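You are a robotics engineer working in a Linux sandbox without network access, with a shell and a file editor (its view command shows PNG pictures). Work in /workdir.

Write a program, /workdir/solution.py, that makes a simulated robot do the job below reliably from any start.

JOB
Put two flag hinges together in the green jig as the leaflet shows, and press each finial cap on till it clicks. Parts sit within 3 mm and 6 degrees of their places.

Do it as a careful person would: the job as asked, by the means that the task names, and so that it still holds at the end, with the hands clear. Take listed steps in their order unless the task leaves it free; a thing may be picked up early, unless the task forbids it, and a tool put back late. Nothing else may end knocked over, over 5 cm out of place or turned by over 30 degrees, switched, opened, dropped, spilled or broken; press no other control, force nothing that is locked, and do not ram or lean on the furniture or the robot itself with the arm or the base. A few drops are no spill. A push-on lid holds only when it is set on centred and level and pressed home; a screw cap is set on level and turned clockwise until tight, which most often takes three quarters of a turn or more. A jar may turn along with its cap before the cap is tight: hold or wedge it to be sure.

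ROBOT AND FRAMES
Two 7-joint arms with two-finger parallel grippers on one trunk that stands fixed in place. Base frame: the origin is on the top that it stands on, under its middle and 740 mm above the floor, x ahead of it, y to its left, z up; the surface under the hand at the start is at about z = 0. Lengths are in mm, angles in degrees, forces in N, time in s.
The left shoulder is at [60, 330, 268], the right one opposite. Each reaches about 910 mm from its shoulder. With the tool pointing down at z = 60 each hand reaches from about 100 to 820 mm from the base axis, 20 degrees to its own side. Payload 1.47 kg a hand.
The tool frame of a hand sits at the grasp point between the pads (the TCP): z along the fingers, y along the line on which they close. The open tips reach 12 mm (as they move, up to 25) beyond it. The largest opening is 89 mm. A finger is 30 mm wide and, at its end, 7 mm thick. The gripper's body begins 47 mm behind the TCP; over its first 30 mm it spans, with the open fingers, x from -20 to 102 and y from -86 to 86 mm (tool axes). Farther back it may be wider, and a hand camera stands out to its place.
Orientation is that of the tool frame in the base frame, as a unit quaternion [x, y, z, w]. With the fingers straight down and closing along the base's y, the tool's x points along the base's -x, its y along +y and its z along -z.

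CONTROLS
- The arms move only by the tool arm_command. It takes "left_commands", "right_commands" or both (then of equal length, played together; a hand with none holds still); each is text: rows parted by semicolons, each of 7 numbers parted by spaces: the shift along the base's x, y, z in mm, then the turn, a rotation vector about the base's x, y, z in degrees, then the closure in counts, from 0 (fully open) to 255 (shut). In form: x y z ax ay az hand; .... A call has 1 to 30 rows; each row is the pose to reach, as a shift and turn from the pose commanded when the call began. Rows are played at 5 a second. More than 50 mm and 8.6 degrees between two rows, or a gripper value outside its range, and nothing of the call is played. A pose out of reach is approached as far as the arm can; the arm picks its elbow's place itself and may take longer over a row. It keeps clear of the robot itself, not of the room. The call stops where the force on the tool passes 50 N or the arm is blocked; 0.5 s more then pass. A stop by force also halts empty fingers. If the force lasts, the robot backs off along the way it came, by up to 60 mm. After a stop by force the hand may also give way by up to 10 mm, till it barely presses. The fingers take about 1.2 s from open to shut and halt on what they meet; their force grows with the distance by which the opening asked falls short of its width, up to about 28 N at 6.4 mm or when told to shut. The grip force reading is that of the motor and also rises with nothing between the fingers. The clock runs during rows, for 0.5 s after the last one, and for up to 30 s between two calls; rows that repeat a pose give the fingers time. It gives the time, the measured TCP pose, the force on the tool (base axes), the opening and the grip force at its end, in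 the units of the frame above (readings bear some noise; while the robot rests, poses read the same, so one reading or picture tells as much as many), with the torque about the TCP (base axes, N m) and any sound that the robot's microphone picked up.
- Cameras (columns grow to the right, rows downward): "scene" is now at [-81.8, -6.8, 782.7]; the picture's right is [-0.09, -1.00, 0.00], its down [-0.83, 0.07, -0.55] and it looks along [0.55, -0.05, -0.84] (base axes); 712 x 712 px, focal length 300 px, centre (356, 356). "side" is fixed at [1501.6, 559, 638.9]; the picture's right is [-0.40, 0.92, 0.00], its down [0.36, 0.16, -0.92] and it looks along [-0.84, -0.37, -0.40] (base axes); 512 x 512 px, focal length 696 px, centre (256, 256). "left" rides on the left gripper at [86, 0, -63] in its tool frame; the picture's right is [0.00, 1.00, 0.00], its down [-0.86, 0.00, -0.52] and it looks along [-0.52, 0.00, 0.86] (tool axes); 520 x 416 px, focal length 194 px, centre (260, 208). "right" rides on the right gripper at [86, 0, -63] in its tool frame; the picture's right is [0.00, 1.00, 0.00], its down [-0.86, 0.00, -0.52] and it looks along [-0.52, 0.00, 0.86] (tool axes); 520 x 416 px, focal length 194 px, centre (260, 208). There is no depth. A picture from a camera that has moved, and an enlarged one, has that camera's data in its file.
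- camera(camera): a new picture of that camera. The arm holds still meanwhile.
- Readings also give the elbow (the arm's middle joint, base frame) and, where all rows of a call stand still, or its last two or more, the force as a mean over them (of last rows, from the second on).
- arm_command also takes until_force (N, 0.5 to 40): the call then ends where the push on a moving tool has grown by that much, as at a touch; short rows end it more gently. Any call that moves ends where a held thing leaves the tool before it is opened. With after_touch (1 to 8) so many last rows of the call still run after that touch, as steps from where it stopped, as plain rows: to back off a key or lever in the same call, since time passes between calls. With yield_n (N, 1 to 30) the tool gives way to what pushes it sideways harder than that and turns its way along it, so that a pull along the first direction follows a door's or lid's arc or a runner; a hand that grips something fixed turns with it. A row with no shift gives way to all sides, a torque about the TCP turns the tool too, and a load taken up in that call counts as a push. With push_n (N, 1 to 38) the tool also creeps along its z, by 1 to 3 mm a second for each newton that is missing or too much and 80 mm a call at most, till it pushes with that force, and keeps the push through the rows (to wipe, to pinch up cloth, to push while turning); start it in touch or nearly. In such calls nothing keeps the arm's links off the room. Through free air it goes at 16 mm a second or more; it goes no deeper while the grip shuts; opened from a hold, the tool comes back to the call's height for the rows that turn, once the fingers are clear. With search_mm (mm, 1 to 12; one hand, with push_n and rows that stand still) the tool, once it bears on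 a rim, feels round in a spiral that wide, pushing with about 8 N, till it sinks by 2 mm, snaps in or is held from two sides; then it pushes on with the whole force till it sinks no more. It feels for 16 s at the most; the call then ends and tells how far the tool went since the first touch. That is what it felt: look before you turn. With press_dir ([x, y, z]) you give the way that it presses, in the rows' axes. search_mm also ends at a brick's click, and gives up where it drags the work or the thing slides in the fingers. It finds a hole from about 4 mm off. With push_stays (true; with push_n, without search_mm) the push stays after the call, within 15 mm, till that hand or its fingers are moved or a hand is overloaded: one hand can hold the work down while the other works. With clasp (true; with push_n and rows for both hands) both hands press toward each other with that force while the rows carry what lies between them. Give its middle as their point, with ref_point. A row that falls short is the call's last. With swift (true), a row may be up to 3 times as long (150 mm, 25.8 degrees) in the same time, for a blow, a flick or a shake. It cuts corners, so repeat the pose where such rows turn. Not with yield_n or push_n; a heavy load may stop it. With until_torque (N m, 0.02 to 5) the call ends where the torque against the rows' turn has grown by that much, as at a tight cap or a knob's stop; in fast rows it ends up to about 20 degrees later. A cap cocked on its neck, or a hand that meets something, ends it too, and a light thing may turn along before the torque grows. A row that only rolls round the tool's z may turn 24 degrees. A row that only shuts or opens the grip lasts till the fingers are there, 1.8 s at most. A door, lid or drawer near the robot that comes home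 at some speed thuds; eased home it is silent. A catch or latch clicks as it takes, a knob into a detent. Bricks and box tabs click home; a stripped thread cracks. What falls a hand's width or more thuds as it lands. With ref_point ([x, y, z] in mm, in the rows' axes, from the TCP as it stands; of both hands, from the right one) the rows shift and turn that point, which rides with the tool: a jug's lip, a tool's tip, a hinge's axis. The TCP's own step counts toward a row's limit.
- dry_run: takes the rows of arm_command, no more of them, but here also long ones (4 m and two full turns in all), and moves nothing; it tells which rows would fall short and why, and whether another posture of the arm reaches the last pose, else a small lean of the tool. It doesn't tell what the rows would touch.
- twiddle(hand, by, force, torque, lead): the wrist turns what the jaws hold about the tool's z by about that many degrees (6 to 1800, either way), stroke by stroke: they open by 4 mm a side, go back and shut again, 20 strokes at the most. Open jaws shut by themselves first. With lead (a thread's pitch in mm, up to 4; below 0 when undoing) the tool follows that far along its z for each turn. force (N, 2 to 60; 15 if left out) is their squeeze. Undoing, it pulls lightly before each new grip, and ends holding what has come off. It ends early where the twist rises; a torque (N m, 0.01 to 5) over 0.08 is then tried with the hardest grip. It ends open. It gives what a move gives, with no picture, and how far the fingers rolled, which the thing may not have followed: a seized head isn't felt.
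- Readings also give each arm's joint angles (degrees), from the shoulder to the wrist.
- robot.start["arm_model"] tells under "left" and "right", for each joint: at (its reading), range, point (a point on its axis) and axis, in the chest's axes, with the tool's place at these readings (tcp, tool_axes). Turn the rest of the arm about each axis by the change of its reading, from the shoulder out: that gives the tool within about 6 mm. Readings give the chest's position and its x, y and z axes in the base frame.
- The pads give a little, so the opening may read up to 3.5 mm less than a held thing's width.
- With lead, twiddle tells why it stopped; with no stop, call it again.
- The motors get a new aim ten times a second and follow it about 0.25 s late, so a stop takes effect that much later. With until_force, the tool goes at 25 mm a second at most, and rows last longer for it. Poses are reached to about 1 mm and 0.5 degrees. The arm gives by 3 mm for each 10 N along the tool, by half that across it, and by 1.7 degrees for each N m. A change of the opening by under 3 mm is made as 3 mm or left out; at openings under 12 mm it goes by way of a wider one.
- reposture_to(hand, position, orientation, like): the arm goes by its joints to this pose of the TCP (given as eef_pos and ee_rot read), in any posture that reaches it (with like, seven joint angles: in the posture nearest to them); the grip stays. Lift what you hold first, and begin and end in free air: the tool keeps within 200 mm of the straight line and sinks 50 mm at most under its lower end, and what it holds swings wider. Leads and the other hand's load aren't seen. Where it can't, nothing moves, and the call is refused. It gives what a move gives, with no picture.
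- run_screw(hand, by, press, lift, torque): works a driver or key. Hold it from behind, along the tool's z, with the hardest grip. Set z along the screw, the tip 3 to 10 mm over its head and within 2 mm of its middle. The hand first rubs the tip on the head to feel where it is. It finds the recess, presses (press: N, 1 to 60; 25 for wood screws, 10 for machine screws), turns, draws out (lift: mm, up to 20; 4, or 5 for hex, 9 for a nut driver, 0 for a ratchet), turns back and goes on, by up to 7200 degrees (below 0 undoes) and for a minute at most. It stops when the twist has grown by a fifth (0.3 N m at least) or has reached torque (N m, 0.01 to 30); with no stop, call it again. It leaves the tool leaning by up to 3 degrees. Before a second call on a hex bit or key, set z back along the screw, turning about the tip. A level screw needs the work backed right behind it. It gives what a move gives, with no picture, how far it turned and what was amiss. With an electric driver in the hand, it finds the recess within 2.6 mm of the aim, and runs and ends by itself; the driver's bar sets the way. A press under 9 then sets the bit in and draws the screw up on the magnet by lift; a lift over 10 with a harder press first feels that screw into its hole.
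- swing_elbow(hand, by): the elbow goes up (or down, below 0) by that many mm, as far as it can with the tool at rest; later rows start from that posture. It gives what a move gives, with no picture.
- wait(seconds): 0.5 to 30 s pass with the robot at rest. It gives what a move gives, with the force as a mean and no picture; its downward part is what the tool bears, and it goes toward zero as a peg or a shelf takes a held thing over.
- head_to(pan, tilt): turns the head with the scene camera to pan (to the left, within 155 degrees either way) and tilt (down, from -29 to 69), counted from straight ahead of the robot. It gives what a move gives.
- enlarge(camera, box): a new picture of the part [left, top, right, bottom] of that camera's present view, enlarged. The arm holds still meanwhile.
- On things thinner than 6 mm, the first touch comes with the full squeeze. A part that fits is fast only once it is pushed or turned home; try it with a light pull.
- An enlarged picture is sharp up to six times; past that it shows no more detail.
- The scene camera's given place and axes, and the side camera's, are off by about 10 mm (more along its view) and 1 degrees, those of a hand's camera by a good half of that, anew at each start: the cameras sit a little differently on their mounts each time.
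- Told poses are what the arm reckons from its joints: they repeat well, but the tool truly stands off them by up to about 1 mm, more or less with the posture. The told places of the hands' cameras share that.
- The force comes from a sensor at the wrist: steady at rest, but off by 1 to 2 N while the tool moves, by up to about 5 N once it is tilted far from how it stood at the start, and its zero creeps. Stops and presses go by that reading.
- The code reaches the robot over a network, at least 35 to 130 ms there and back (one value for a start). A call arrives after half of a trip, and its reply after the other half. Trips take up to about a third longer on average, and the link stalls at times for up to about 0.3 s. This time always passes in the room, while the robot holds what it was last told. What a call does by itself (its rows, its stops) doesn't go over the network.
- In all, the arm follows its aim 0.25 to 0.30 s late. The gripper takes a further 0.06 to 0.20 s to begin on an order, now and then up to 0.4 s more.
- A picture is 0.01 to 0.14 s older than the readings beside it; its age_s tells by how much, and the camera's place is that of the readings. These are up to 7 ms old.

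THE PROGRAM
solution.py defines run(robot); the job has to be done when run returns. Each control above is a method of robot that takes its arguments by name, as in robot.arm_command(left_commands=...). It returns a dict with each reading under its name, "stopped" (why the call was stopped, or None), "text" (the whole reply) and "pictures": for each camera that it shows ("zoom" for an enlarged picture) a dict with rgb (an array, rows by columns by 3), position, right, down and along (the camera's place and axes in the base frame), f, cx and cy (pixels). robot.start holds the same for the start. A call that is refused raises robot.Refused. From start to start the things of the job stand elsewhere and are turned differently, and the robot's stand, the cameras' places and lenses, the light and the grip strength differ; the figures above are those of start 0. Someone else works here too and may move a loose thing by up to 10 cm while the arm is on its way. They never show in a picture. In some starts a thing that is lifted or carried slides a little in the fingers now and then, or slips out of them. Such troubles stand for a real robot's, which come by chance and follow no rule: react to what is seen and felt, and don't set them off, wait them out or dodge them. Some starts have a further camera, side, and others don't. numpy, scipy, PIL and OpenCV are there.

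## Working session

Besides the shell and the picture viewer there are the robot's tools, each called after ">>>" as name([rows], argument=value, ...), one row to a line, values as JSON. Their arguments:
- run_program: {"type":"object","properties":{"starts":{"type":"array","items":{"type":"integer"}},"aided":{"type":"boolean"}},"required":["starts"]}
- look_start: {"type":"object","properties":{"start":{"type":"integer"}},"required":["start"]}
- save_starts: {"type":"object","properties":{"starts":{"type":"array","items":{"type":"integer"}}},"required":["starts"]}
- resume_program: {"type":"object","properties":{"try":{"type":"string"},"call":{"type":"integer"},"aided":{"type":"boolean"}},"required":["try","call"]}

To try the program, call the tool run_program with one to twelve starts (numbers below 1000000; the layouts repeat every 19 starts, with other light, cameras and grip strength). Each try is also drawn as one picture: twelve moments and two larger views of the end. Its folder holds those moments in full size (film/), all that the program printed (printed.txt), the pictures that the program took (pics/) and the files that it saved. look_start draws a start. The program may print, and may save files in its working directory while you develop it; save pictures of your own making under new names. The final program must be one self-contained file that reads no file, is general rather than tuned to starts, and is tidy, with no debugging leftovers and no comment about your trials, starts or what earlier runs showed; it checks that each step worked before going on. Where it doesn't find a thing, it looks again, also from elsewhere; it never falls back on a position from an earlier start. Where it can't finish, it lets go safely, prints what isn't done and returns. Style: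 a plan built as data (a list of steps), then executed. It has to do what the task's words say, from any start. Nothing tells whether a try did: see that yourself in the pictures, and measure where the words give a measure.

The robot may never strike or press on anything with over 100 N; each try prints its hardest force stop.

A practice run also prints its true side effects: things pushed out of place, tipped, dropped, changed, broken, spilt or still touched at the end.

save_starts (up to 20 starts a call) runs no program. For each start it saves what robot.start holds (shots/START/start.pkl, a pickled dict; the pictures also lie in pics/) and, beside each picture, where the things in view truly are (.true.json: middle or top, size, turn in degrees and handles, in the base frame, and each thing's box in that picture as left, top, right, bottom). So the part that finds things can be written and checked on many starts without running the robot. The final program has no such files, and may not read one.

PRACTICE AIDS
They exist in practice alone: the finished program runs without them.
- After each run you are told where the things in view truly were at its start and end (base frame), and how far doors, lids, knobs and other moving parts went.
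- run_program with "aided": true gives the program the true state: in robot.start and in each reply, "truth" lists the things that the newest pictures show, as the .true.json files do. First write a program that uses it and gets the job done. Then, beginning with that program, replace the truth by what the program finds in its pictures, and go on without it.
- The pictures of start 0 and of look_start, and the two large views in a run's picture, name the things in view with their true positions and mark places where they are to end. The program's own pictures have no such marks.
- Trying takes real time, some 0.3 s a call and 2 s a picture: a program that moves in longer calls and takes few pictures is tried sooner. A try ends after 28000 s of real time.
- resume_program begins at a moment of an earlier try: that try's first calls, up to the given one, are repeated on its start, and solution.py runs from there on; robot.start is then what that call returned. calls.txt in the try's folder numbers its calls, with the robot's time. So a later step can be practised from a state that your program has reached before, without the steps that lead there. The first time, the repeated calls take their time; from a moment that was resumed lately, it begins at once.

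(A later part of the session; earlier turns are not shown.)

```bash
cd /workdir; cat src/p3_fitting.py; sed -n '/^# -* the robot/,$p' src/p2_shapes.py; grep -n "Kind(" src/p2_shapes.py
```

```text
# ---------------------------------------------------------------- fitting shapes to pictures

class Mount:
    """How a camera truly sits, in the frame in which it is said to sit. Fits turn it about the pivot."""

    def __init__(self, pivot=(0, 0, 0)):
        self.error = np.eye(4)
        self.pivot = pivot


class View:
    """One picture with its camera, and the parts of the robot that stood in it."""

    def __init__(self, picture, mount, robot_parts=()):
        self.picture = picture
        self.rgb = np.ascontiguousarray(picture["rgb"])
        self.size = np.array(self.rgb.shape[1::-1])
        self.f = picture["f"]
        self.centre = np.array([picture["cx"], picture["cy"]]) - 0.5
        self.told = frame(picture["position"], picture["along"], picture["right"])
        self.mount = mount
        self.robot_parts = list(robot_parts)
        self.tints = {}

    @property
    def at(self):
        return self.told @ self.mount.error

    @property
    def eye(self):
        return self.at[:3, 3]

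    @cached_property
    def tones(self):
        """The picture smoothed, on a scale on which dark edges count as much as light ones."""
        return cv2.GaussianBlur(np.sqrt(self.rgb.astype(np.float32) + 6) * 20, (0, 0), 0.8)

    @cached_property
    def grain(self):
        """The usual step in tone between neighbouring pixels where there is no edge."""
        steps = np.sqrt((np.diff(self.tones[::4], axis=1) ** 2).mean(-1))
        return max(float(np.percentile(steps, 40)), 0.25)

    def shrunk(self, times):
        """The same view at a coarser scale."""
        if times < 1.3:
            return self
        rgb = cv2.resize(self.rgb, None, fx=1 / times, fy=1 / times, interpolation=cv2.INTER_AREA)
        lens = {key: self.picture[key] / times for key in ("f", "cx", "cy")}
        return View({**self.picture, **lens, "rgb": rgb}, self.mount, self.robot_parts)

    def project(self, points):
        p = carry(inverse(self.at), points)
        return p[..., :2] / np.maximum(p[..., 2:], 1.0) * self.f + self.centre

    def scale(self, point):
        """Pixels for each millimetre at a point."""
        return self.f / max(carry(inverse(self.at), point)[2], 1.0)

    def rays(self, pixels):
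        xy = (np.asarray(pixels, float) - self.centre) / self.f
        return np.concatenate([xy, np.ones_like(xy[..., :1])], -1) @ self.at[:3, :3].T

    def on_level(self, pixels, z):
        rays = self.rays(pixels)
        return self.eye + rays * (z - self.eye[2]) / np.minimum(rays[..., 2:], -1e-3)

    def silhouette(self, things):
        """The pixels that these things cover."""
        covered = np.zeros(self.size[::-1], np.uint8)
        for thing in things:
            for solid in thing.shape.solids:
                corners = carry(thing.at, solid.corners)
                corners = corners[(corners - self.eye) @ self.at[:3, 2] > 12]
                if len(corners) > 2:
                    cv2.fillPoly(covered, [cv2.convexHull(self.project(corners).round().astype(np.int32))], 1)
        return covered

    @cached_property
    def free(self):
        """The pixels that lie neither on the robot nor on the picture's border."""
        return np.pad(self.silhouette(self.robot_parts)[3:-3, 3:-3] == 0, 3)

    def tinted(self, tint):
        """How much of a tint each free pixel has."""
        if tint not in self.tints:
            shades = cv2.GaussianBlur(np.log(self.rgb + 8.0) @ tint, (0, 0), 0.9)
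            self.tints[tint] = np.where(self.free, shades, np.nan).astype(np.float32)
        return self.tints[tint]

    def read(self, image, pixels):
        columns, rows = np.moveaxis(np.clip(pixels.round(), 0, self.size - 1).astype(int), -1, 0)
        return image[rows, columns]

    def sample(self, image, points):
        return self.read(image, self.project(points))

    def sees(self, points, others=()):
        seen = self.sample(self.free, points)
        for other in others:
            seen[seen] = ~other.hides(points[seen], self.eye)
        return seen

    def screens(self, thing, others):
        """Those of the others that may hide some of a thing."""
        sight = thing.middle - self.eye
        return [other for other in others if other is not thing and np.linalg.norm(
            np.cross(unit(sight), other.middle - self.eye)) < other.shape.radius + thing.shape.radius]

    def outline(self, thing, others=()):
        """A thing's edges in view: points, pixels, normals in the picture, and weights."""
        points, tangents, seen = thing.shape.edges(carry(inverse(thing.at), self.eye))
        points, tangents = carry(thing.at, points[seen]), tangents[seen] @ thing.at[:3, :3].T
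        seen = self.sees(points, others)
        points, tangents = points[seen], tangents[seen]
        pixels = self.project(points)
        normals = unit(self.project(points + 0.1 * tangents) - pixels)[:, ::-1] * [1, -1]
        weights = np.linalg.norm(np.cross(tangents, unit(points - self.eye)), axis=1)
        return points, pixels, normals, weights

    def steps_across(self, pixels, normals, reach):
        """Edges met along each normal: how far off they lie and how clear they are (0 to 1)."""
        offsets = np.arange(-reach - 2, reach + 3)
        along = np.array([-3, -1.5, 0, 1.5, 3])[:, None, None, None] * (normals[:, None, ::-1] * [1, -1])
        grid = (pixels[:, None] + offsets[:, None] * normals[:, None] + along).astype(np.float32)
        lines = np.stack([cv2.remap(self.tones, g, None, cv2.INTER_LINEAR, borderMode=cv2.BORDER_REPLICATE)
                          for g in grid])
        tones = lines.mean(0)
        slope = np.sqrt(((tones[:, 2:] - tones[:, :-2]) ** 2).mean(-1)) / 2
        askew = np.sqrt(((lines[3] - lines[1]) ** 2).mean(-1))[:, 2:-2] / 3
        before, peak, after = slope[:, :-2], slope[:, 1:-1], slope[:, 2:]
        fine = (after - before) / (2 * np.maximum(2 * peak - before - after, 1e-6))
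        clear = np.clip((peak / self.grain - 1.0) / 2.0, 0, 1) * np.clip(2.0 - 2.5 * askew / (peak + 1e-6), 0, 1)
        return offsets[2:-2] + np.clip(fine, -0.5, 0.5), clear * ((peak > before) & (peak >= after))

    def misfit(self, pixels, normals, blur):
        """How far off the edge that belongs to each point lies, and the trust in that."""
        offsets, clear = self.steps_across(pixels, normals, int(2.5 * blur + 1))
        likely = clear * np.exp(-0.5 * (offsets / blur) ** 2)
        total = likely.sum(1)
        return (likely * offsets).sum(1) / (total + 1e-9), total / (total + 0.25)

    def support(self, thing, others=(), ignored=None):
        """The length of a thing's edges that the picture bears out, and the length in view."""
        _, pixels, normals, weights = self.outline(thing, self.screens(thing, others))
        if not len(pixels):
            return 0.0, 0.0
        if ignored is not None:
            weights = weights * (self.read(ignored, pixels) == 0)
        slack = max(1.0, 0.25 * self.scale(thing.middle))
        offsets, clear = self.steps_across(pixels, normals, int(2 * slack + 1))
        met = (clear * np.exp(-0.5 * (offsets / slack) ** 4)).max(1)
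        return float(met @ weights) * thing.shape.spacing, float(weights.sum()) * thing.shape.spacing


def agreement(views, thing, others=()):
    """The share of a thing's edges that the views bear out; low where little of it is in view."""
    met, shown = np.sum([view.support(thing, others) for view in views], 0)
    return met / max(shown, 0.8 * thing.shape.radius * len(views) ** 0.5)


FREE = (20, 20, 20, 20, 20, 20)
ACROSS = (5, 5, 1e-4, 0.2, 0.2, 5)
ACROSS_ONLY = (5, 5, 1e-4, 1e-4, 1e-4, 1e-4)
IN_FINGERS = (3, 0.3, 3, 0.5, 5, 0.5)
DANGLING = (0.1, 0.3, 5, 0.5, 5, 1e-4)
PIVOTING = (3, 0.3, 1e-4, 0.5, 5, 1e-4)
THREADED = (0.1, 0.1, 5, 1e-4, 1e-4, 10)
NESTED = (1, 1, 1e-4, 1, 1, 1e-4)
RESTING = (20, 20, 3, 6, 6, 20)
SIDEWAYS = (1e-4, 0.1, 1e-4, 1e-4, 1e-4, 1e-4)
SWIVEL = (1e-4, 1e-4, 1e-4, 0.3, 0.3, 0.3)
SLIDING = (20, 20, 1e-4, 1e-4, 1e-4, 1e-4)
ON_TOP = (20, 20, 1e-4, 1e-4, 1e-4, 10)
ON_TOP_NEARLY = (20, 20, 1.0, 0.1, 0.1, 10)


def nudge(twist, about):
    """The small motion (mm, radians) about a point, as a pose."""
    return pose(about + twist[:3], cv2.Rodrigues(twist[3:])[0]) @ pose(-about)


def fit(views, freedoms, others=(), mounts=None, blurs=(4, 3, 2, 1.5, 1, 0.8, 0.8), pairing=itertools.product,
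        axes=np.eye(3), pivot=None):
    """Moves things, and cameras on their mounts, till their edges lie on those in the views.

    freedoms and mounts tell for each how far it may go along and about the axes (mm, degrees).
    Things turn about the pivot, or else about their middles.
    """
    unknowns = {**freedoms, **(mounts or {})}
    slots = {unknown: slice(6 * i, 6 * i + 6) for i, unknown in enumerate(unknowns)}
    slack = np.concatenate([[*f[:3], *np.radians(f[3:])] for f in unknowns.values()])
    springs = np.kron(np.eye(2 * len(unknowns)), axes) / slack
    stiffness = springs @ springs.T
    gone = np.zeros(len(stiffness))
    sights = [(view, thing, view.screens(thing, others)) for view, thing in pairing(views, freedoms)]
    for blur in blurs:
        system, pull = stiffness.copy(), -stiffness @ gone
        pivots = {thing: thing.middle if pivot is None else pivot for thing in freedoms}
        for view, thing, screens in sights:
            points, pixels, normals, weights = view.outline(thing, screens)
            if not len(points):
                continue
            misfit, trust = view.misfit(pixels, normals, blur)
            p = carry(inverse(view.at), points)
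            slope = np.column_stack([normals, -(normals * p[:, :2]).sum(1) / p[:, 2]]) * view.f / p[:, 2:]
            outer = slope @ view.at[:3, :3].T
            rows = np.zeros((len(points), len(gone)))
            turning, axis = np.cross(points - pivots[thing], outer), thing.at[:3, 2] * thing.kind.round
            rows[:, slots[thing]] = np.hstack([outer, turning - np.outer(turning @ axis, axis)])
            if view.mount in slots:
                inner, levers = outer @ view.told[:3, :3], carry(inverse(view.told), points) - view.mount.pivot
                rows[:, slots[view.mount]] = -np.hstack([inner, np.cross(levers, inner)])
            weighed = rows.T * trust * weights / blur ** 2
            system += weighed @ rows
            pull += weighed @ misfit
        step = np.linalg.solve(system, pull)
        gone += step
        for thing in freedoms:
            thing.at = nudge(step[slots[thing]], pivots[thing]) @ thing.at
        for mount in mounts or ():
            mount.error = nudge(step[slots[mount]], mount.pivot) @ mount.error


def fit_closely(view, thing, freedom, others=(), **options):
    """A thing as a close view shows it, from a few millimetres off. One view tells little along its own sight."""
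    if freedom in (ACROSS, ACROSS_ONLY):
        options["axes"] = frame(view.eye, view.rays(view.size / 2), view.at[:3, 0])[:3, :3]
    seen, scale = thing.placed(thing.at), view.scale(thing.middle)
    for density, blurs in ((1.6, (4, 3, 2, 1.2)), (6, (3, 2, 1.5, 1, 1))):
        fit([view.shrunk(scale / density)], {seen: freedom}, others, blurs=blurs, **options)
    seen.score = agreement([view.shrunk(scale / 2.5)], seen, others)
    return seen


def fit_mount(views, fingers):
    """Finds how a hand's camera sits from views of its fingers; tells how well they then agree."""
    mount, ticks = views[0].mount, np.arange(-13.0, 13.1)
    shifts, scores = grid(ticks, ticks, 1.5 * ticks), 0
    for view, thing in zip(views, fingers):
        points, _, normals, _ = (column[::3] for column in view.outline(thing))
        pixels = view.project(points - (shifts @ view.at[:3, :3].T)[:, None])
        shades = cv2.GaussianBlur(np.log(view.rgb.mean(-1) + 8), (0, 0), 2.5)
        sides = [view.read(shades, pixels + side * normals) for side in (-4, 4)]
        scores += np.clip(np.abs(sides[0] - sides[1]), 0, 0.8).sum(1)
    mount.error = mount.error @ pose(shifts[np.argmax(scores)])
    fit(views, dict.fromkeys(fingers, SIDEWAYS), mounts={mount: (3, 3, 3, 0.1, 0.1, 0.1)}, pairing=zip)
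    return np.mean([agreement([view], thing) for view, thing in zip(views, fingers)])


class EdgeMap:
    """Where edges of each of twelve directions lie in part of a view, at a coarser scale."""

    def __init__(self, view, middle, radius, known, density=1.1):
        self.view = view
        self.zoom = min(1.0, density / view.scale(middle))
        self.density = self.zoom * view.scale(middle)
        half = int(radius * self.density) + 4
        self.corner = np.round(view.project(middle) * self.zoom) - half
        tones = view.tones if self.zoom > 0.8 else cv2.GaussianBlur(view.tones, (0, 0), 0.5 / self.zoom)
        warp = np.column_stack([np.eye(2) * self.zoom, -self.corner])
        patch = cv2.warpAffine(tones, warp, (2 * half + 1,) * 2, borderMode=cv2.BORDER_REPLICATE)
        inside = cv2.warpAffine(1 - 0.7 * known, warp, (2 * half + 1,) * 2)
        dx, dy = cv2.Scharr(patch, -1, 1, 0, scale=1 / 32), cv2.Scharr(patch, -1, 0, 1, scale=1 / 32)
        xx, xy, yy = (dx * dx).mean(-1), (dx * dy).mean(-1), (dy * dy).mean(-1)
        slope, direction = np.sqrt(xx + yy), 0.5 * np.arctan2(2 * xy, xx - yy)
        ridge = slope - 0.6 * cv2.GaussianBlur(slope, (0, 0), 1.5)
        clear = np.clip(ridge / max(view.grain * self.zoom ** 0.5, 0.6) - 0.4, 0, 1) * inside
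        self.maps = np.stack([self.spread(clear * np.cos(direction - k * np.pi / 12) ** 16) for k in range(12)])

    @staticmethod
    def spread(response):
        response = response.astype(np.float32)
        return cv2.GaussianBlur(cv2.dilate(response, np.ones((2, 2))), (0, 0), 0.6)

    def slide(self, thing, reach, others=()):
        """Slides a thing level by up to reach mm to where its edges match best."""
        _, pixels, normals, weights = self.view.outline(thing, others)
        if weights.sum() * thing.shape.spacing < 0.8 * thing.shape.radius:
            return Thing(thing.kind, thing.at)
        span = int(reach * self.density + 0.5)
        windows = np.lib.stride_tricks.sliding_window_view(self.maps, (2 * span + 1,) * 2, (1, 2))
        some = slice(None, None, 1 + len(pixels) // 160)
        cell = np.round(pixels[some] * self.zoom - self.corner + 0.5).astype(int) - span
        cell = np.clip(cell, 0, windows.shape[1] - 1)
        direction = np.round(np.arctan2(normals[some, 1], normals[some, 0]) * 12 / np.pi).astype(int) % 12
        share = (weights[some] / weights[some].sum()).astype(np.float32)
        scores = np.einsum("i,ijk->jk", share, windows[direction, cell[:, 1], cell[:, 0]])
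        _, score, _, best = cv2.minMaxLoc(scores)
        middle = thing.middle
        moved = self.view.on_level(self.view.project(middle) + (np.array(best) - span) / self.zoom, middle[2])
        return Thing(thing.kind, pose(moved - middle) @ thing.at, score)
128:JIG = Kind("jig", jig_shape(), tint=GREEN)
129:PIN_BOARD = Kind("pin board", pin_board_shape(), tint=WOOD)
130:LEAF_BOARD = Kind("leaf board", leaf_board_shape(), tint=WOOD)
133:LEAFLET = Kind("leaflet", leaflet_shape(), tint=LIGHT)
140:PIN = Kind("pin", pin_shape(), 2, 111, round=True, rests=(shift(z=55.5), on_side(7.1, 2.3)))
141:LEAF = Kind("leaf", leaf_shape(), 4, 40, reversible=True, rests=(shift(z=20), on_side(9) @ turn(Z, 82.3)),
143:RING = Kind("thrust ring", ring_shape(), 2, 8, reversible=True, round=True, rests=(shift(z=4), on_side(11)),
145:WASHER = Kind("washer", washer_shape(), 2, 4, reversible=True, round=True, rests=(shift(z=2), on_side(11)),
147:CAP = Kind("cap", cap_shape(), 2, 28, round=True, rests=(shift(z=14), on_side(9), on_side(8.8, 11.5)), leans=(45, 68))
```

```bash
cd /workdir; cat src/p8_planning.py; sed -n '15,127p;134,154p' src/p2_shapes.py
```

```text
# ---------------------------------------------------------------- choosing grips and routes

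MOST_TILT = 62.0        # of the tool from straight down
STAND_OFF = 100.0       # how far back along the tool a hand begins and ends its work on a part
ENTRY = 12.0            # how far over its goal a part begins to go straight down
SIGHTING = 45.0         # how far back from there the hand looks at the goal
SPINS = np.array([turn(Z, angle) for angle in range(0, 360, 15)])


@dataclass(eq=False)
class Pinch:
    """Two opposite sides of a part that the pads can bear on, in a frame whose y axis joins them."""
    at: np.ndarray
    width: float
    sides: tuple            # for each pad, the points (x, z) that it should cover
    least: float            # the share of them that gives a hold
    cost: float = 0.0
    walls: tuple = ()       # planes (normal, height) in the part's frame that the fingers must stay over
    skim: float = 1.0       # how far the fingers stay over what the part lies on
    sure: bool = True       # it holds the part truly enough for a seat


@dataclass(eq=False)
class Grip:
    at: np.ndarray          # the tool in the part's frame
    pinch: Pinch
    opening: float
    cost: float = 0.0
    skims: bool = False     # the fingertips have to feel for the top under the part


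@dataclass
class Stance:
    at: np.ndarray
    joints: np.ndarray
    cost: float


@dataclass
class Goal:
    """Where a part is to go: any of some poses, which differ by a turn about the vertical."""
    poses: np.ndarray
    floor: float            # the fingers stay over this height
    depth: float = 0.0      # how far the part slides down a pin or into a socket

    def nearest(self, at):
        return self.poses[np.argmax(self.poses[:, :3, :3].reshape(-1, 9) @ at[:3, :3].ravel())]


@dataclass
class Transfer:
    arm: Arm
    part: Thing
    grip: Grip
    pick: Stance
    put: Stance
    goal: Goal
    cost: float

    @property
    def end(self):
        return self.put.at @ inverse(self.grip.at)


def across(width, z0, z1, least, **more):
    return Pinch(np.eye(4), width, (grid((0,), np.linspace(z0, z1, 12)),) * 2, least, **more)


def end_to_end(slope):
    """From a leaf's barrel to the end of its flag, at the slope at which it may lie."""
    drop, length = 56 * np.sin(np.radians(slope)), np.arange(-12, 12.1)
    sides = grid((0,), length), grid(drop + np.array([-1, 0, 1]), length)
    return Pinch(turn(Z, slope - 90) @ shift(y=23.4), 64.8, sides, 0.03, 6.0, skim=0.2, sure=False)


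def by_flag(middle, cost):
    return Pinch(np.eye(4), 3, (grid(middle + np.arange(-10, 11, 4), np.arange(5, 20, 3)),) * 2, 0.3, cost, ((X, 12),))


def by_ends(kind, points, cost):
    return Pinch(turn(X, 90), kind.height, (points,) * 2, 0.6, cost, sure=False)


def rim_to_ball(angle):
    """From the rim of a lying cap to its ball, at some degrees to its axis."""
    at = turn(X, 90 + angle)
    rim, ball = carry(inverse(at), [(0, np.copysign(8.85, angle), -14), 6.5 * Z + 7 * at[:3, 1]])
    sides = tuple(grid((-2, 2), z + np.array([-2, 2])) for z in (rim[2], ball[2]))
    return Pinch(at @ shift(y=(rim + ball)[1] / 2), round(ball[1] - rim[1], 1), sides, 0.6, 6.0, sure=False)


PINCHES = {PIN: [across(10, 16, 50, 0.25), across(10, 10, 22, 0.35, cost=4, skim=0.2)],
           LEAF: [by_flag(32, 0), by_flag(54, 3), across(18, 12, 19, 0.6, cost=4), *map(end_to_end, (-7.7, 0, 7.7)),
                  by_ends(LEAF, grid((-7, 7, 14), (-2, 2)), 2)],
           RING: [across(22, -3.5, 3.5, 0.4)],
           WASHER: [across(22, -2, 2, 0.3, skim=0.2)],
           CAP: [across(18, -13.5, -0.5, 0.35), by_ends(CAP, grid((-2, 2), (-2, 2)), 4),
                 across(15, 4, 10, 0.75, cost=5, walls=((Z, 1.5),), sure=False), *map(rim_to_ball, (-45, -25, 25, 45))]}


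@lru_cache(maxsize=None)
def holds_of(pinch, side, lean):
    """The tool's pose over a pinch, the shifts of it that give a hold, and what each costs, the best first."""
    offsets = grid(np.arange(-16, 16.1), np.arange(-18, 6.1, 0.25))
    centre, axes = np.concatenate(pinch.sides).mean(0), turn(Z, side) @ turn(Y, lean)
    covered = []
    for points in pinch.sides:
        x, z = (((points - centre) @ axes[:3:2, :3:2]) + offsets[:, None]).transpose(2, 0, 1)
        covered.append(np.clip(np.minimum(15 - np.abs(x), -1.42 - z) / 1.5, 0, 1).mean(1))
    hold = np.minimum(*covered)
    offsets, hold = offsets[hold >= pinch.least], hold[hold >= pinch.least]
    costs = pinch.cost + 3 * pinch.least / hold + (offsets[:, 0] / 14) ** 2 + np.abs(offsets[:, 1] + 6) / 100
    shifts = np.column_stack([-offsets[:, 0], 0 * hold, -offsets[:, 1] - finger_reach(pinch.width)])
    return pinch.at @ shift(centre[0], 0, centre[1]) @ axes, shifts[np.argsort(costs)], np.sort(costs)


def grips_of(pinch, ends, asides):
    """The grips by a pinch that keep the fingers over the floor (normal, height) at both ends of a transfer.

    They hold the part at various depths, and at least as far from the middle of the pads as the asides tell.
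    """
    if max(abs(pinch.at[:3, 1] @ normal) for normal, _ in ends) > 0.45:
        return
    tips = np.concatenate([carry(at, solid.corners) for at in finger_frames(pinch.width) for solid in FINGER.solids])
    for side, lean in itertools.product((0, 180), np.arange(0, 360, 7.5)):
        along = (pinch.at @ turn(Z, side) @ turn(Y, lean))[:3, 2]
        tilts = np.array([angle_between(-along, normal) for normal, _ in ends])
        if tilts.max() > MOST_TILT:
            continue
        tool, shifts, costs = holds_of(pinch, side, lean)
        room = [(carry(tool, tips) @ normal).min() + shifts @ (normal @ tool[:3, :3]) - height
                for normal, height in (*ends, *pinch.walls)]
        allowed = [(room[0] >= pinch.skim + rise) & (np.min(room[1:], 0) >= 0) & (shifts[:, 0] * aside >= aside ** 2)
                   for rise, aside in itertools.product((-4, 0, 2.5, 5, 9, 12, 16), asides)]
        for best, (spare, cost) in itertools.product({np.argmax(ok) for ok in allowed if ok.any()}, ((11, 0), (5, 3))):
            cost += costs[best] + (tilts / 15 + (tilts / 30) ** 2).sum()
            yield Grip(tool @ pose(shifts[best]), pinch, max(pinch.width + spare, 12), cost, 0 < room[0][best] < 0.9)


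def backed(at, by):
    return at @ shift(z=-by)


def lifted(at, by):
    return shift(z=by) @ at


def way_out(at, depth):
    """From where a part is gripped, so deep on a pin, to where the hand is free to swing."""
    free = lifted(at, depth + 20)
    return [free, backed(free, STAND_OFF - 20)]


def way_in(at, depth):
    """The poses from which a hand looks at the goal, and from which it goes straight down."""
    entry = lifted(at, depth + ENTRY)
    return [backed(entry, SIGHTING), entry]


def either_way_up(kind, at):
    return [at, at @ turn(X, 180)][:1 + kind.reversible]


def put_down_as(part):
    """The attitudes in which to put a part down; a small one at last also tipped, so that it settles by itself."""
    kind, up = part.kind, part.at[2, :3]
    rests = kind.rests[1:2] if kind in (PIN, CAP) else kind.rests if kind is LEAF else kind.rests[:1]
    rests = [at for rest in rests for at in either_way_up(kind, rest)]
    tipped = [at @ turn(np.cross(up, at[2, :3]), 30) for at in rests if angle_between(up, at[2, :3]) > 25]
    return [over_origin(kind, at) for at in rests + tipped * (kind in (RING, WASHER, CAP))]


def settled(part):
    """A part as it comes to rest when it is let go on the table."""
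    flat = part.placed(squared_up(part, 35))
    return flat.placed(lifted(flat.at, -flat.lowest))


@lru_cache(maxsize=64)
def closing_cloud(width, opening):
    return Cloud(hand_points(width)[0], *hand_points(opening))


class Planner:
    """Works out which arm takes a part, how, and by way of which stops."""

    def __init__(self, mover):
        self.mover, self.rig, self.bench = mover, mover.rig, mover.bench
        self.failures = []      # the tool's poses at which gripping or putting down did not work

    def stance(self, arm, part, grip, poses, carrying):
        """The best of these tool poses at which to grip or let go; carrying gives the way of the full hand from it."""
        cloud = closing_cloud(grip.pinch.width, grip.opening)
        with self.bench.supposing(without=[part]):
            poses = poses[self.mover.hand_room(arm, cloud, poses, 1) > -0.6]
            if not len(poses):
                return None
            near, wide = (self.mover.hand_room(arm, cloud, lifted(poses, by), by) for by in (3, 10))
            costs = 2 * (3 - near) + 0.15 * (10 - wide)
            for failure in self.failures:
                costs += 5 * (np.abs(poses - failure)[:, :3] < [0.2, 0.2, 0.2, 8]).all((1, 2))
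            load = Cloud((carry(inverse(grip.at), part.shape.skin(8)), 0.0))
            for at, joints, cost in itertools.islice(self.mover.postures(arm, poses[near > 0.8], costs[near > 0.8]), 5):
                stops = [at, *carrying(at)]
                full = [between(a, b, 12) for a, b in zip(stops, stops[1:])]
                sweep = [*full[0], *full[1], *between(at, backed(at, STAND_OFF), 12)]
                if (self.mover.hand_room(arm, cloud, sweep, 1).min() > 0.5
                        and self.mover.hand_room(arm, load, full[1], 3).min() > 2
                        and self.mover.follow(arm, sweep, joints) is not None):
                    return Stance(at, joints, cost)
        return None

    def putting(self, arm, part, grip, goal):
        return self.stance(arm, part, grip, goal.poses @ grip.at, lambda at: way_in(at, goal.depth)[::-1])

    def pressing(self, cap):
        """The arm and the stance that put the shut fingertips on a cap's ball, as upright as can be."""
        for tilt in (0, 8, -8, 16, -16, 24):
            grip = Grip(backed(shift(z=CAP.height / 2) @ turn(Y, 180 + tilt), finger_reach(0)), across(0, 0, 0, 0), 0)
            stances = [(arm, self.putting(arm, cap, grip, Goal(cap.at @ SPINS, 0))) for arm in self.rig.arms]
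            if any(stance for _, stance in stances):
                return min(stances, key=lambda entry: entry[1].cost if entry[1] else np.inf)
        raise Trouble("no hand can get on top of the cap")

    def picks(self, part, goal):
        """The grips that suit both a part's attitude and the goal's, the best first, and their stances."""
        up, goal_up, depth = part.at[2, :3], goal.poses[0, 2, :3], self.bench.depth_on_pin(part)
        ends = (up, part.lowest - part.at[2, 3]), (goal_up, goal.floor - goal.poses[0, 2, 3])
        spins = SPINS if part.kind.round and abs(up[2]) > 0.99 else SPINS[:1]
        asides = (0, -8, 8, -12, 12) if len(spins) == 1 and self.bench.is_hemmed_in(part) else (0,)
        grips = [grip for pinch in PINCHES[part.kind] if pinch.sure or not goal.depth
                 for grip in grips_of(pinch, ends, asides) if len(spins) == 1 or grip.at[1, 1] > 0]

        @lru_cache(maxsize=None)
        def pick(grip, arm):
            return self.stance(arm, part, grip, part.at @ spins @ grip.at, lambda at: way_out(at, depth))

        return sorted(grips, key=lambda grip: grip.cost), pick

    def arms_for(self, *points):
        return [arm for arm in self.rig.arms
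                if all(np.linalg.norm(point - arm.chain.shoulder) < 930 for point in points)]

    def transfer(self, part, goal, picks):
        """The best way to take a part to a goal in one grip, or None."""
        best, (grips, pick_of) = None, picks
        for grip, arm in itertools.product(grips, self.arms_for(part.middle, goal.poses[0, :3, 3])):
            if best and grip.cost > min(best.cost - 2, best.grip.cost + 6):
                break
            pick = pick_of(grip, arm)
            put = pick and self.putting(arm, part, grip, goal)
            if put:
                hidden = part.kind is LEAF and goal.depth > 0 and inverse(grip.at)[0, 3] < -12
                cost = grip.cost + pick.cost + put.cost + 6 * hidden + (arm not in self.mover.working)
                if not best or cost < best.cost:
                    best = Transfer(arm, part, grip, pick, put, goal, cost)
        return best

    def free_spots(self, part):
        """Places on the table with room to put a part down and take it again, the best first."""
        spots = carry(self.bench.jig.at, grid(np.arange(-420, 421, 30), np.arange(-270, 271, 30), (0,)))
        others = [*self.bench.besides(part), *TRUNK]
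        feet = np.concatenate([carry(thing.at, thing.shape.skin(20)) for thing in others])
        table = cv2.convexHull(feet[feet[:, 2] < 3, :2].astype(np.float32))
        beyond = np.array([-cv2.pointPolygonTest(table, tuple(spot[:2]), True) for spot in spots])
        room = np.min([thing.clearance(spots + z * Z) for thing in others for z in (8, 90)], 0)
        reach = np.abs([np.linalg.norm((spots - arm.chain.shoulder)[:, :2], axis=1) - 450 for arm in self.rig.arms])
        way = sum(np.linalg.norm(spots - thing.middle, axis=1) for thing in (part, self.bench.jig))
        costs = (np.maximum(130 - room, 0) / 15 + np.maximum(beyond, 0) / 12 + reach.min(0) / 100
                 + np.minimum(reach.max(0), 300) / 150 + way / 300)
        spots = spots[np.argsort(costs)][room[np.argsort(costs)] > 55]
        for _ in range(6):
            if len(spots):
                yield spots[0]
                spots = spots[np.linalg.norm(spots - spots[0], axis=1) > 110]

    def stops(self, part):
        """Transfers that set a part down on free spots."""
        for rest in put_down_as(part):
            picks = self.picks(part, Goal(rest[None], 0.2))
            headings = [SPINS] if part.kind.round and abs(rest[2, 2]) > 0.99 else [SPINS[i::12] for i in (0, 6, 3, 9)]
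            for spot, spins in itertools.product(self.free_spots(part), headings):
                transfer = self.transfer(part, Goal(pose(spot) @ spins @ rest, 0.2), picks)
                if transfer:
                    yield transfer

    def route(self, part, goal, hops):
        """The first of so many transfers that take a part to its goal, with the cost of them all; or None."""
        if hops == 1:
            goals = [replace(goal, poses=poses) for poses in either_way_up(part.kind, goal.poses)]
            transfers = filter(None, [self.transfer(part, one, self.picks(part, one)) for one in goals])
            return min(transfers, key=lambda transfer: transfer.cost, default=None)
        for first in itertools.islice(self.stops(part), 12):
            moved = settled(part.placed(first.end))
            with self.bench.supposing(without=[part], also=[moved]):
                rest = self.route(moved, goal, hops - 1)
            if rest:
                return replace(first, cost=first.cost + rest.cost)
        return None
            shape.prism(x0, x1, [(2, JIG_TOP), (11, JIG_TOP), (11, 34), (4.2, 34), (2, 30)], end)
        shape.block((-28, 2, JIG_TOP), (28, 11, 78), end).block((-28, 4.2, JIG_TOP), (28, 11, 82), end)
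        shape.circle(9.4, (0, 1), (-1, 0), end @ shift(SOCKET_X, 0, JIG_TOP))
        for y in (-22, 22):
            shape.circle(6.4, (0, 1), (1, 0), end @ shift(128, y, 18.5))
    half = [(11, JIG_TOP), (11, 82), (4.2, 82), (2, 78), (2, 64.5)]
    shape.prism(-28, 28, [(-11, JIG_TOP), *half, *((-y, z) for y, z in half[:0:-1])])
    return shape.block((-28, -11, JIG_TOP), (28, 11, 64.5))


def pin_board_shape():
    shape = Shape(3).box((-100, -70, 0), (100, 70, 16))
    for x, y, _ in PIN_HOLES:
        shape.circle(10, (0, 1), (-1, 0), shift(x, y, 16))
    for x, y, z in WASHER_PEGS:
        shape.tube(8, 16, z, at=shift(x, y)).tube(4.5, z, 33, at=shift(x, y))
        shape.circle(4.5, (0, 1), (1, 0), shift(x, y, 33))
    return shape


def leaf_board_shape():
    shape = Shape(3).box((-100, -70, 0), (100, 70, 12))
    for x, y in itertools.product((-75, 20), (-40, 40)):
        shape.tube(4, 12, 26, at=shift(x, y)).lathe([(0, 12), (4, 12), (4, 26), (0, 26)], [1, 2], x, y)
    return shape


def leaflet_shape():
    shape = Shape(6).box((-210, 0, -1.5), (210, 301, 0), shift(0, -96.7, 5.3) @ turn(X, 59.8))
    return shape.block((-214, -101, 0), (214, 103, 5)).block((-30, 0, 0), (30, 97, 170))


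def pin_shape():
    foot, neck, tip = -55.5, PIN_HEAD - 55.5, 55.5
    profile = [(0, foot), (8.5, foot), (9, foot + 0.5), (9, neck - 0.5), (8.5, neck), (5, neck),
               (5, tip - 1.6), (3.5, tip), (0, tip)]
    shape = Shape(1.2).tube(9, foot + 0.5, neck - 0.5).tube(8.5, foot, neck)
    return shape.tube(5, neck, tip - 1.6).tube(3.5, tip - 1.6, tip).lathe(profile, [2, 3, 5, 6, 7])


def leaf_shape():
    shape = Shape(1.2).tube(9, -20, 20, 6.1).tube(9, -19.2, 19.2, 5.3).box((8.8, -1.5, -20), (56, 1.5, 20))
    shape.lathe([(6.1, -20), (9, -20), (9, 20), (6.1, 20), (5.3, 19.2), (5.3, -19.2)], range(6))
    for (x, z), side in itertools.product([(29, 0), (43, 11), (43, -11)], (-1, 1)):
        shape.circle(2.95, (0, 1), (-1, 0), shift(x, 1.5 * side, z) @ turn(X, -90 * side))
    return shape


def ring_shape():
    half = [(11, 1.73), (11, 3.5), (10.5, 4), (6.1, 4), (5.3, 3.2)]
    shape = Shape(1.2).tube(10.5, -4, 4, 6.1).tube(11, -3.5, 3.5, 6.1).tube(11, -3.2, 3.2, 5.3)
    return shape.lathe([*half, *((r, -z) for r, z in half[::-1])], range(10))


def washer_shape():
    return Shape(1.2).tube(11, -2, 2, 5.9).lathe([(5.9, -2), (11, -2), (11, 2), (5.9, 2)], range(4))


def cap_shape():
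    profile = [(6.05, -14), (8.85, -14), (8.85, -4.9), (8.85, 0), (5.05, 1.75), (7.45, 7.15), (5.05, 12.45),
               (0, 13.5), (0, -4), (5.1, -4), (5.1, -13.2)]
    shape = Shape(1.2).tube(8.85, -14, -4, 6.05).tube(8.85, -13.2, -4, 5.1).tube(8.85, -4, 0)
    shape.tube(5, 0, 12.45).tube(6.6, 5.3, 9).tube(2, 12, 13.1)
    return shape.lathe(profile, (0, 1, 2, 3, 10), rounded=(5, 6))


def trunk_shapes():
    """The robot's fixed parts: the camera mast and the feet of both arms."""
    yield Shape(1).tube(52, 0, 86).block((-135, -28, 84), (71, 28, 107)).block((-135, -40, 48), (0, 60, 107))
    yield Shape(1).rod((0, 0, 106), (-165, 0, 700), 24)
    for y in (-330, 330):
        foot = Shape(1).tube(65, 0, 12, at=shift(60, y)).tube(48, 0, 190, at=shift(60, y))
        yield foot.block((-55, y - 28, 0), (60, y + 28, 70))


def finger_reach(gap):
    """How far the fingertips stand beyond the TCP at this opening."""
    return np.sqrt(55 ** 2 - (gap / 2 - 9) ** 2) - 29.9


def finger_frames(gap):
    """Each finger's frame: at its tip, in its pad's face, with y outward."""
    return [pose((0, side * gap / 2, finger_reach(gap)), np.diag([1.0, side, 1.0])) for side in (-1, 1)]


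def finger_shape():
    shape = Shape(0.7).block((-15, 0, -38.5), (15, 2, -1.42)).block((-15.6, 2, -40), (15.6, 6.9, -2.4))
    shape.block((-12.5, 2, -2.4), (12.5, 6.9, 0)).block((-8, 6.9, -40), (8, 13.8, -6.5))
    shape.line((-15, 0, -35), (-15, 0, -5), -Y, -Y).line((-11, 0, -1.42), (11, 0, -1.42), -Y, -Y)
    shape.line((15.6, 2.5, -2.38), (15.6, 5.5, -2.38), X, X).line((16, 6.9, -30), (16, 6.9, -4), X, X)
    shape.line((-16, 2.5, -40), (-16, 4, -40), -Z, -Z).line((16, 2.5, -40.1), (16, 5.5, -40.1), -Z, -Z)
    return shape.line((8, 13.8, -30), (8, 13.8, -13), X, X)


@lru_cache(maxsize=64)
def gripper_shape(gap):
    """The gripper behind its fingers, with its camera."""
    knuckle = 53 + 0.4 * gap
    shape = Shape(1).block((-17, -knuckle, -100), (17, knuckle, finger_reach(gap) - 64))
    for at in finger_frames(gap):
        shape.block((-14, 5, -52), (14, 22, -40.5), at).block((-17, 5, -66), (17, 36, -50), at)
    shape.block((-19, -45, -77), (19, 45, -47.2)).block((-30, -52, -110), (30, 52, -77))
    shape.block((-39, -52, -150), (39, 52, -110)).block((-56, -17, -121), (-30, 17, -82))
    shape.block((88, -16, -103), (106, 16, -63)).block((70, -16, -106), (112, 16, -76))
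    return shape.block((38, -16, -132), (70, 16, -92))


def on_side(height, slope=0.0):
    """At rest with the axis along x, sloping down by some degrees."""
    return shift(z=height) @ turn(Y, 90 + slope)


GREEN, WOOD, LIGHT = (-2.4, 4, -1.6), (2.5, 0, -2.5), (1.2, 1.2, 1.2)
FIXTURES = (*TOPS, LEAFLET)
FINGER = finger_shape()
BRACKET = Shape(1).block((19, -18, -54), (102, 18, -47))    # the room between the palm and the camera is not free
TRUNK = [obstacle(shape) for shape in trunk_shapes()]
HEAD = obstacle(Shape(1).tube(110, 660, 840), shift(-140, 0))

PIN = Kind("pin", pin_shape(), 2, 111, round=True, rests=(shift(z=55.5), on_side(7.1, 2.3)))
LEAF = Kind("leaf", leaf_shape(), 4, 40, reversible=True, rests=(shift(z=20), on_side(9) @ turn(Z, 82.3)),
            leans=(-17, 17))
RING = Kind("thrust ring", ring_shape(), 2, 8, reversible=True, round=True, rests=(shift(z=4), on_side(11)),
            leans=(30, 60))
WASHER = Kind("washer", washer_shape(), 2, 4, reversible=True, round=True, rests=(shift(z=2), on_side(11)),
              leans=(30, 60))
CAP = Kind("cap", cap_shape(), 2, 28, round=True, rests=(shift(z=14), on_side(9), on_side(8.8, 11.5)), leans=(45, 68))
PARTS = (PIN, LEAF, RING, WASHER, CAP)
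PIN_TIP = SOCKET_FLOOR + PIN.height

# Where a part stands in a hole or hangs on a peg, and not on a top.
NESTS = {(PIN_BOARD, PIN): [(x, y, z + PIN.height / 2) for x, y, z in PIN_HOLES],
         (PIN_BOARD, WASHER): [(x, y, z + WASHER.height / 2) for x, y, z in WASHER_PEGS],
         (JIG, PIN): [(x, 0, SOCKET_FLOOR + PIN.height / 2) for x in (-SOCKET_X, SOCKET_X)]}
```

```bash
cd /workdir; cat src/p9_handling.py
```

```text
# ---------------------------------------------------------------- handling parts

TOUCH = 5.0             # N: the push at which a feeling move ends
FIRM = 40.0             # N: the hardest push on a cap
HOME = 3.5              # a part that is felt to land no higher than this over its goal is there
PROBES = ((0, 3), (0, -3), (3, 0), (-3, 0), (0, 6), (0, -6))    # where to feel for a pin: along the grip, across it


def pivoted(load, pads, angle):
    return pose(pads) @ turn(Y, angle) @ pose(-pads) @ load.at


def held_part(view, load, pads, down):
    """How a part is seen to sit between the pads; it may have swung about them and slid down."""
    def merit(guess):
        along_sight = (guess.middle - load.middle) @ unit(load.middle - view.eye)
        return guess.score - 0.01 * guess.offset_from(load) - 0.04 * abs(along_sight)

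    seen = max(fit_closely(view, load, ACROSS), fit_closely(view, load, IN_FINGERS), key=merit)
    if seen.score > 0.6 and seen.offset_from(load) < 1.8:
        return seen
    guesses = [load.placed(pose(slide * down * [1, 0, 1]) @ pivoted(load, pads, angle))
               for slide, angle in grid((0, 4, 8), np.arange(-36, 37, 12))]
    return max(seen, *(fit_closely(view, guess, IN_FINGERS) for guess in guesses), key=merit)


def held_pin(view, pin, pads, felt):
    """The same for a pin. A shift across the pads looks like one along its axis, unless its reach has been felt."""
    way, freedom = (X, PIVOTING) if felt else (Z, DANGLING)
    guesses = [pin.placed(pivoted(pin, pads, angle) @ pose(slide * way))
               for slide, angle in grid(np.arange(-9, 7, 3), np.arange(-25, 26, 5))]
    return max((fit_closely(view, guess, freedom, axes=guess.at[:3, :3], pivot=pads) for guess in guesses),
               key=lambda seen: seen.score - 0.004 * seen.offset_from(pin))


class Hands:
    """Picks parts up, puts them down and presses on them."""

    def __init__(self, planner):
        self.planner, self.mover, self.bench = planner, planner.mover, planner.bench
        self.unseen = set()     # the parts that a hand on its way to them did not see

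    def reach(self, arm, target, stance):
        """Swings to a pose near a stance, in a posture like its own."""
        joints = self.mover.follow(arm, [target], stance.joints)
        if joints is None:
            raise Trouble("the pose is out of reach")
        self.mover.travel(arm, target, joints[0])

    def sight(self, arm, part):
        """Measures a part afresh from where the hand is; tells whether it is still there."""
        view = arm.view(part.middle, part.shape.radius + 12)
        steep = angle_between(view.eye - part.middle, Z) < 50 and not is_leaning(part)
        freedom = ACROSS if not steep else SLIDING if part.kind.round and abs(part.at[2, 2]) > 0.99 else ON_TOP
        seen = fit_closely(view, part, freedom, self.bench.besides(part))
        log("sight", seen.middle - part.middle, rotation_vector(part.at, seen.at), "%.2f" % seen.score)
        if seen.score < 0.35 or seen.offset_from(part) > 6:
            return False
        part.at = seen.at
        return True

    def approach(self, transfer):
        """Brings the open fingers round a part, with two looks at it on the way."""
        arm, part = transfer.arm, transfer.part
        tool = inverse(part.at) @ transfer.pick.at
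        for back, step in ((40, 20), (5, 5)):
            if not self.sight(arm, part) and part not in self.unseen:
                self.unseen.add(part)
                raise Trouble(f"the {part.kind.name} is not seen where it was")
            stopped = arm.line(backed(part.at @ tool, back), step, until_force=TOUCH)
            if stopped:
                break
        self.unseen.discard(part)
        if not stopped:
            arm.line(part.at @ tool, 1.5, until_force=TOUCH)
        log("at grip", six(inverse(part.at @ tool) @ arm.at))
        if distance(arm.at, part.at @ tool) > 3:
            raise Trouble(f"the fingers met something on their way to the {part.kind.name}")

    @staticmethod
    def skim(arm, grip):
        """Feels for the top under the open fingers, and takes the height at which they will close just over it."""
        planned = arm.aim
        growth = (finger_reach(grip.pinch.width) - finger_reach(grip.opening)) * -planned[2, 2]
        touched = arm.line(lifted(planned, -growth - 3.5), 0.8, until_force=3)
        log("skim", bool(touched), arm.at[2, 3] + growth - planned[2, 3], arm.reading("contact_force"))
        arm.line(lifted(planned, arm.at[2, 3] + growth + 0.3 - planned[2, 3]) if touched else planned)

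    def pick(self, transfer):
        arm, part, grip = transfer.arm, transfer.part, transfer.grip
        start = backed(transfer.pick.at, STAND_OFF)
        arm.set_gap(grip.opening)
        self.reach(arm, start, transfer.pick)
        try:
            self.approach(transfer)
            if grip.skims:
                self.skim(arm, grip)
            arm.set_gap(0)
            if not arm.spans(grip.pinch.width):
                arm.set_gap(grip.opening)
                raise Trouble(f"the fingers did not close on the {part.kind.name}")
        except Trouble:
            arm.line(start, 15)
            raise
        arm.load, arm.grip = part.placed(inverse(grip.at)), grip
        free, away = way_out(arm.aim, self.bench.depth_on_pin(part))
        self.bench.things.remove(part)
        if arm.play(between(arm.aim, free, 6) + between(free, away, 20)):
            arm.line(away, 15)
        self.check_hold(arm)

    @staticmethod
    def check_hold(arm):
        if not arm.holds():
            raise Trouble(f"the {arm.load.kind.name} has slipped out of the fingers")

    def measure_load(self, arm, felt):
        """Sees how the part sits in the fingers; tells whether it has slid in them."""
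        self.check_hold(arm)
        load, width = arm.load, arm.grip.pinch.width
        hand = [obstacle(gripper_shape(round(width))), *(obstacle(FINGER, at) for at in finger_frames(width))]
        view = arm.in_hand(arm.view(carry(arm.at, load.middle), 1.3 * load.shape.radius + 8), hand)
        pads = (finger_reach(width) - 7) * Z
        log_load(arm, load)
        seen = held_pin(view, load, pads, felt) if load.kind is PIN else held_part(view, load, pads, -arm.at[2, :3])
        log("SLID" if seen.offset_from(load) > 2.5 else "load", seen.middle - load.middle, rotation_vector(load.at, seen.at), "%.2f" % seen.score, "gap", arm.gap)
        if seen.score < 0.35:
            return False
        arm.load = seen
        return seen.offset_from(load) > 2.5

    def hover(self, arm, goal, stance, felt=False):
        """Brings the load before its goal; gives the stance that takes it there as it now sits in the fingers."""
        end = stance.at @ arm.load.at
        self.reach(arm, way_in(stance.at, goal.depth)[0], stance)
        if self.measure_load(arm, felt):
            stance = self.planner.putting(arm, arm.load, replace(arm.grip, at=inverse(arm.load.at)), goal)
            if not stance:
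                raise Trouble(f"the {arm.load.kind.name} has slid too far in the fingers")
            end = stance.at @ arm.load.at
            self.reach(arm, way_in(stance.at, goal.depth)[0], stance)
            self.measure_load(arm, felt)
        return stance, end

    def sound(self, arm, goal, stance):
        """Feels on the jig's top, beside the socket, how far a pin reaches down from the fingers."""
        start, beside = arm.aim, pose(21 * self.bench.jig.at[:3, 1] + goal.depth * Z)
        spot = beside @ self.tool_for(arm, goal.poses[0], stance.at)
        arm.line(lifted(spot, 25), 15)
        way = between(arm.aim, lifted(spot, 6), 5) + between(lifted(spot, 6), lifted(spot, -9), 1)
        if arm.play(way, until_force=TOUCH):
            log("SOUND" if abs(spot[2, 3] - arm.at[2, 3]) > 2.5 else "sound", arm.at[2, 3] - spot[2, 3])
            arm.load.at = arm.load.at @ shift(z=spot[2, 3] - arm.at[2, 3])
        arm.play(between(arm.aim, lifted(spot, 25), 10) + between(lifted(spot, 25), start, 15))

    @staticmethod
    def tool_for(arm, end, planned):
        """The tool's pose that puts its load there; a round part keeps the planned heading of the hand."""
        load = arm.load
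        if not load.kind.round or abs(load.at[1, 2]) > 0.7:
            return end @ inverse(load.at)
        held = frame(load.at[:3, 3], load.at[:3, 2], Y)
        return frame(end[:3, 3], end[:3, 2], planned[:3, 1]) @ inverse(held)

    @staticmethod
    def feel_down(arm, target, depth):
        """Feels down to a pose, slowly where the load enters and where it lands; tells how far over it that ended."""
        heights = [depth + ENTRY, depth + 3, max(depth - 4, 2.5), 2.5, -8]
        arm.play([at for top, end, step in zip(heights, heights[1:], (4, 1.2, 5, 1.0))
                  for at in between(lifted(target, top), lifted(target, end), step)], until_force=TOUCH)
        log("lowered %.1f of %.0f" % (arm.at[2, 3] - target[2, 3], depth))
        return arm.at[2, 3] - target[2, 3]

    def lower(self, arm, target, depth):
        """Lowers the load to a pose, feeling round for the way where it lands early; tells how far over it it ends."""
        level = frame(0 * Z, Z, target[:3, 1])
        arm.line(lifted(target, depth + ENTRY), 15)
        short = self.feel_down(arm, target, depth)
        for probe in PROBES if depth and arm.load.kind is not PIN else ():
            if short > max(HOME, depth - 5) and arm.holds():
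                spot = pose(carry(level, (*probe, 0))) @ target
                arm.play([*between(arm.aim, lifted(arm.aim, max(depth + ENTRY - short, 0)), 4), way_in(spot, depth)[1]])
                log("PROBE", probe)
                short = self.feel_down(arm, spot, depth)
        if short > HOME and arm.holds() and depth and (arm.load.kind is PIN or short < depth - 5):
            arm.play([arm.aim], push_n=10, search_mm=4, press_dir=[0, 0, -1])
            log("SEARCHED", arm.at[:3, 3] - target[:3, 3])
        return arm.at[2, 3] - target[2, 3]

    @staticmethod
    def let_go(arm):
        arm.set_gap(arm.grip.opening)
        arm.load = None
        near = backed(arm.aim, 24)
        arm.play(between(arm.aim, near, 8) + between(near, backed(arm.aim, STAND_OFF), 20))

    def put(self, arm, goal, stance, aim=None):
        """Takes the load to its goal and lets go of it; aim tells by sight how far off the goal is. Gives the part."""
        kind = arm.load.kind
        for _ in range(3):
            stance, end = self.hover(arm, goal, stance)
            if kind is PIN and goal.depth:
                self.sound(arm, goal, stance)
                stance, end = self.hover(arm, goal, stance, felt=True)
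            end = goal.nearest(end)
            end = pose(aim()) @ end if aim else end
            target = self.tool_for(arm, end, stance.at)
            short = self.lower(arm, target, goal.depth)
            threaded = kind is not PIN and short < goal.depth - 5
            if short < HOME + 2 * (not goal.depth) or threaded or not arm.holds():
                self.let_go(arm)
                return Thing(kind, lifted(end, short * (short > HOME) * bool(goal.depth)))
            arm.line(way_in(target, goal.depth)[1], 6)
            arm.line(way_in(stance.at, goal.depth)[0], 15)
        raise Trouble(f"the {kind.name} does not come to rest where it should")

    def put_by(self, arm, goal, stance):
        """Puts the load down on the table."""
        part = settled(self.put(arm, goal, stance))
        self.bench.things.append(part)
        return part

    def set_down(self, arm):
        """Puts the load down wherever it can, as it would rest or else as it is held."""
        held = arm.load.placed(arm.at @ arm.load.at)
        as_held = over_origin(held.kind, held.at)
        rests = [at for rest in held.kind.rests for at in either_way_up(held.kind, rest)]
        for rest, height, spot in itertools.product([*rests, as_held], (0, 4, 10), self.planner.free_spots(held)):
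            goal, grip = Goal(pose(spot + height * Z) @ SPINS @ rest, 0), replace(arm.grip, at=inverse(arm.load.at))
            if angle_between((rest @ grip.at)[:3, 2], -Z) < MOST_TILT:
                stance = self.planner.putting(arm, held, grip, goal)
                if stance:
                    return self.put_by(arm, goal, stance)
        raise Trouble(f"there is no room to put the {held.kind.name} down")

    @staticmethod
    def bear_down(arm):
        """Pushes harder step by step till a click is heard, and holds the fingertips on their spot as the arm gives."""
        tip, clicks, first = finger_reach(0) * Z, arm.rig.clicks, arm.aim
        spot, idle = carry(arm.at, tip), arm.reading("contact_force")[2]
        for _ in range(26):
            drift, give = carry(arm.at, tip) - spot, carry(arm.aim, tip) - carry(arm.at, tip)
            deeper = np.clip((FIRM + idle - arm.reading("contact_force")[2]) / 3, 0, 2)
            sideways = (deeper * give / max(-give[2], 5) - 0.8 * drift) * [1, 1, 0]
            log("bear", drift, arm.reading("contact_force"), arm.rig.clicks)
            if arm.rig.clicks > clicks or np.linalg.norm(drift[:2]) > 4 or arm.bear_on(sideways - deeper * Z):
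                break
        arm.line(first, 6)

    def press(self, cap):
        """Presses on a cap with the shut fingertips; tells whether they felt it."""
        arm, stance = self.planner.pressing(cap)
        self.planner.failures.append(stance.at)
        start, entry = way_in(stance.at, 0)
        arm.set_gap(0)
        self.reach(arm, start, stance)
        arm.line(entry, 15)
        felt = arm.line(lifted(stance.at, -6), 1.2, until_force=3)
        log("touch", arm.at[:3, 3] - stance.at[:3, 3], "tilt %.0f" % angle_between(stance.at[:3, 2], -Z))
        if felt:
            self.bear_down(arm)
        arm.play(between(arm.aim, entry, 6) + between(entry, start, 15))
        return bool(felt)
```

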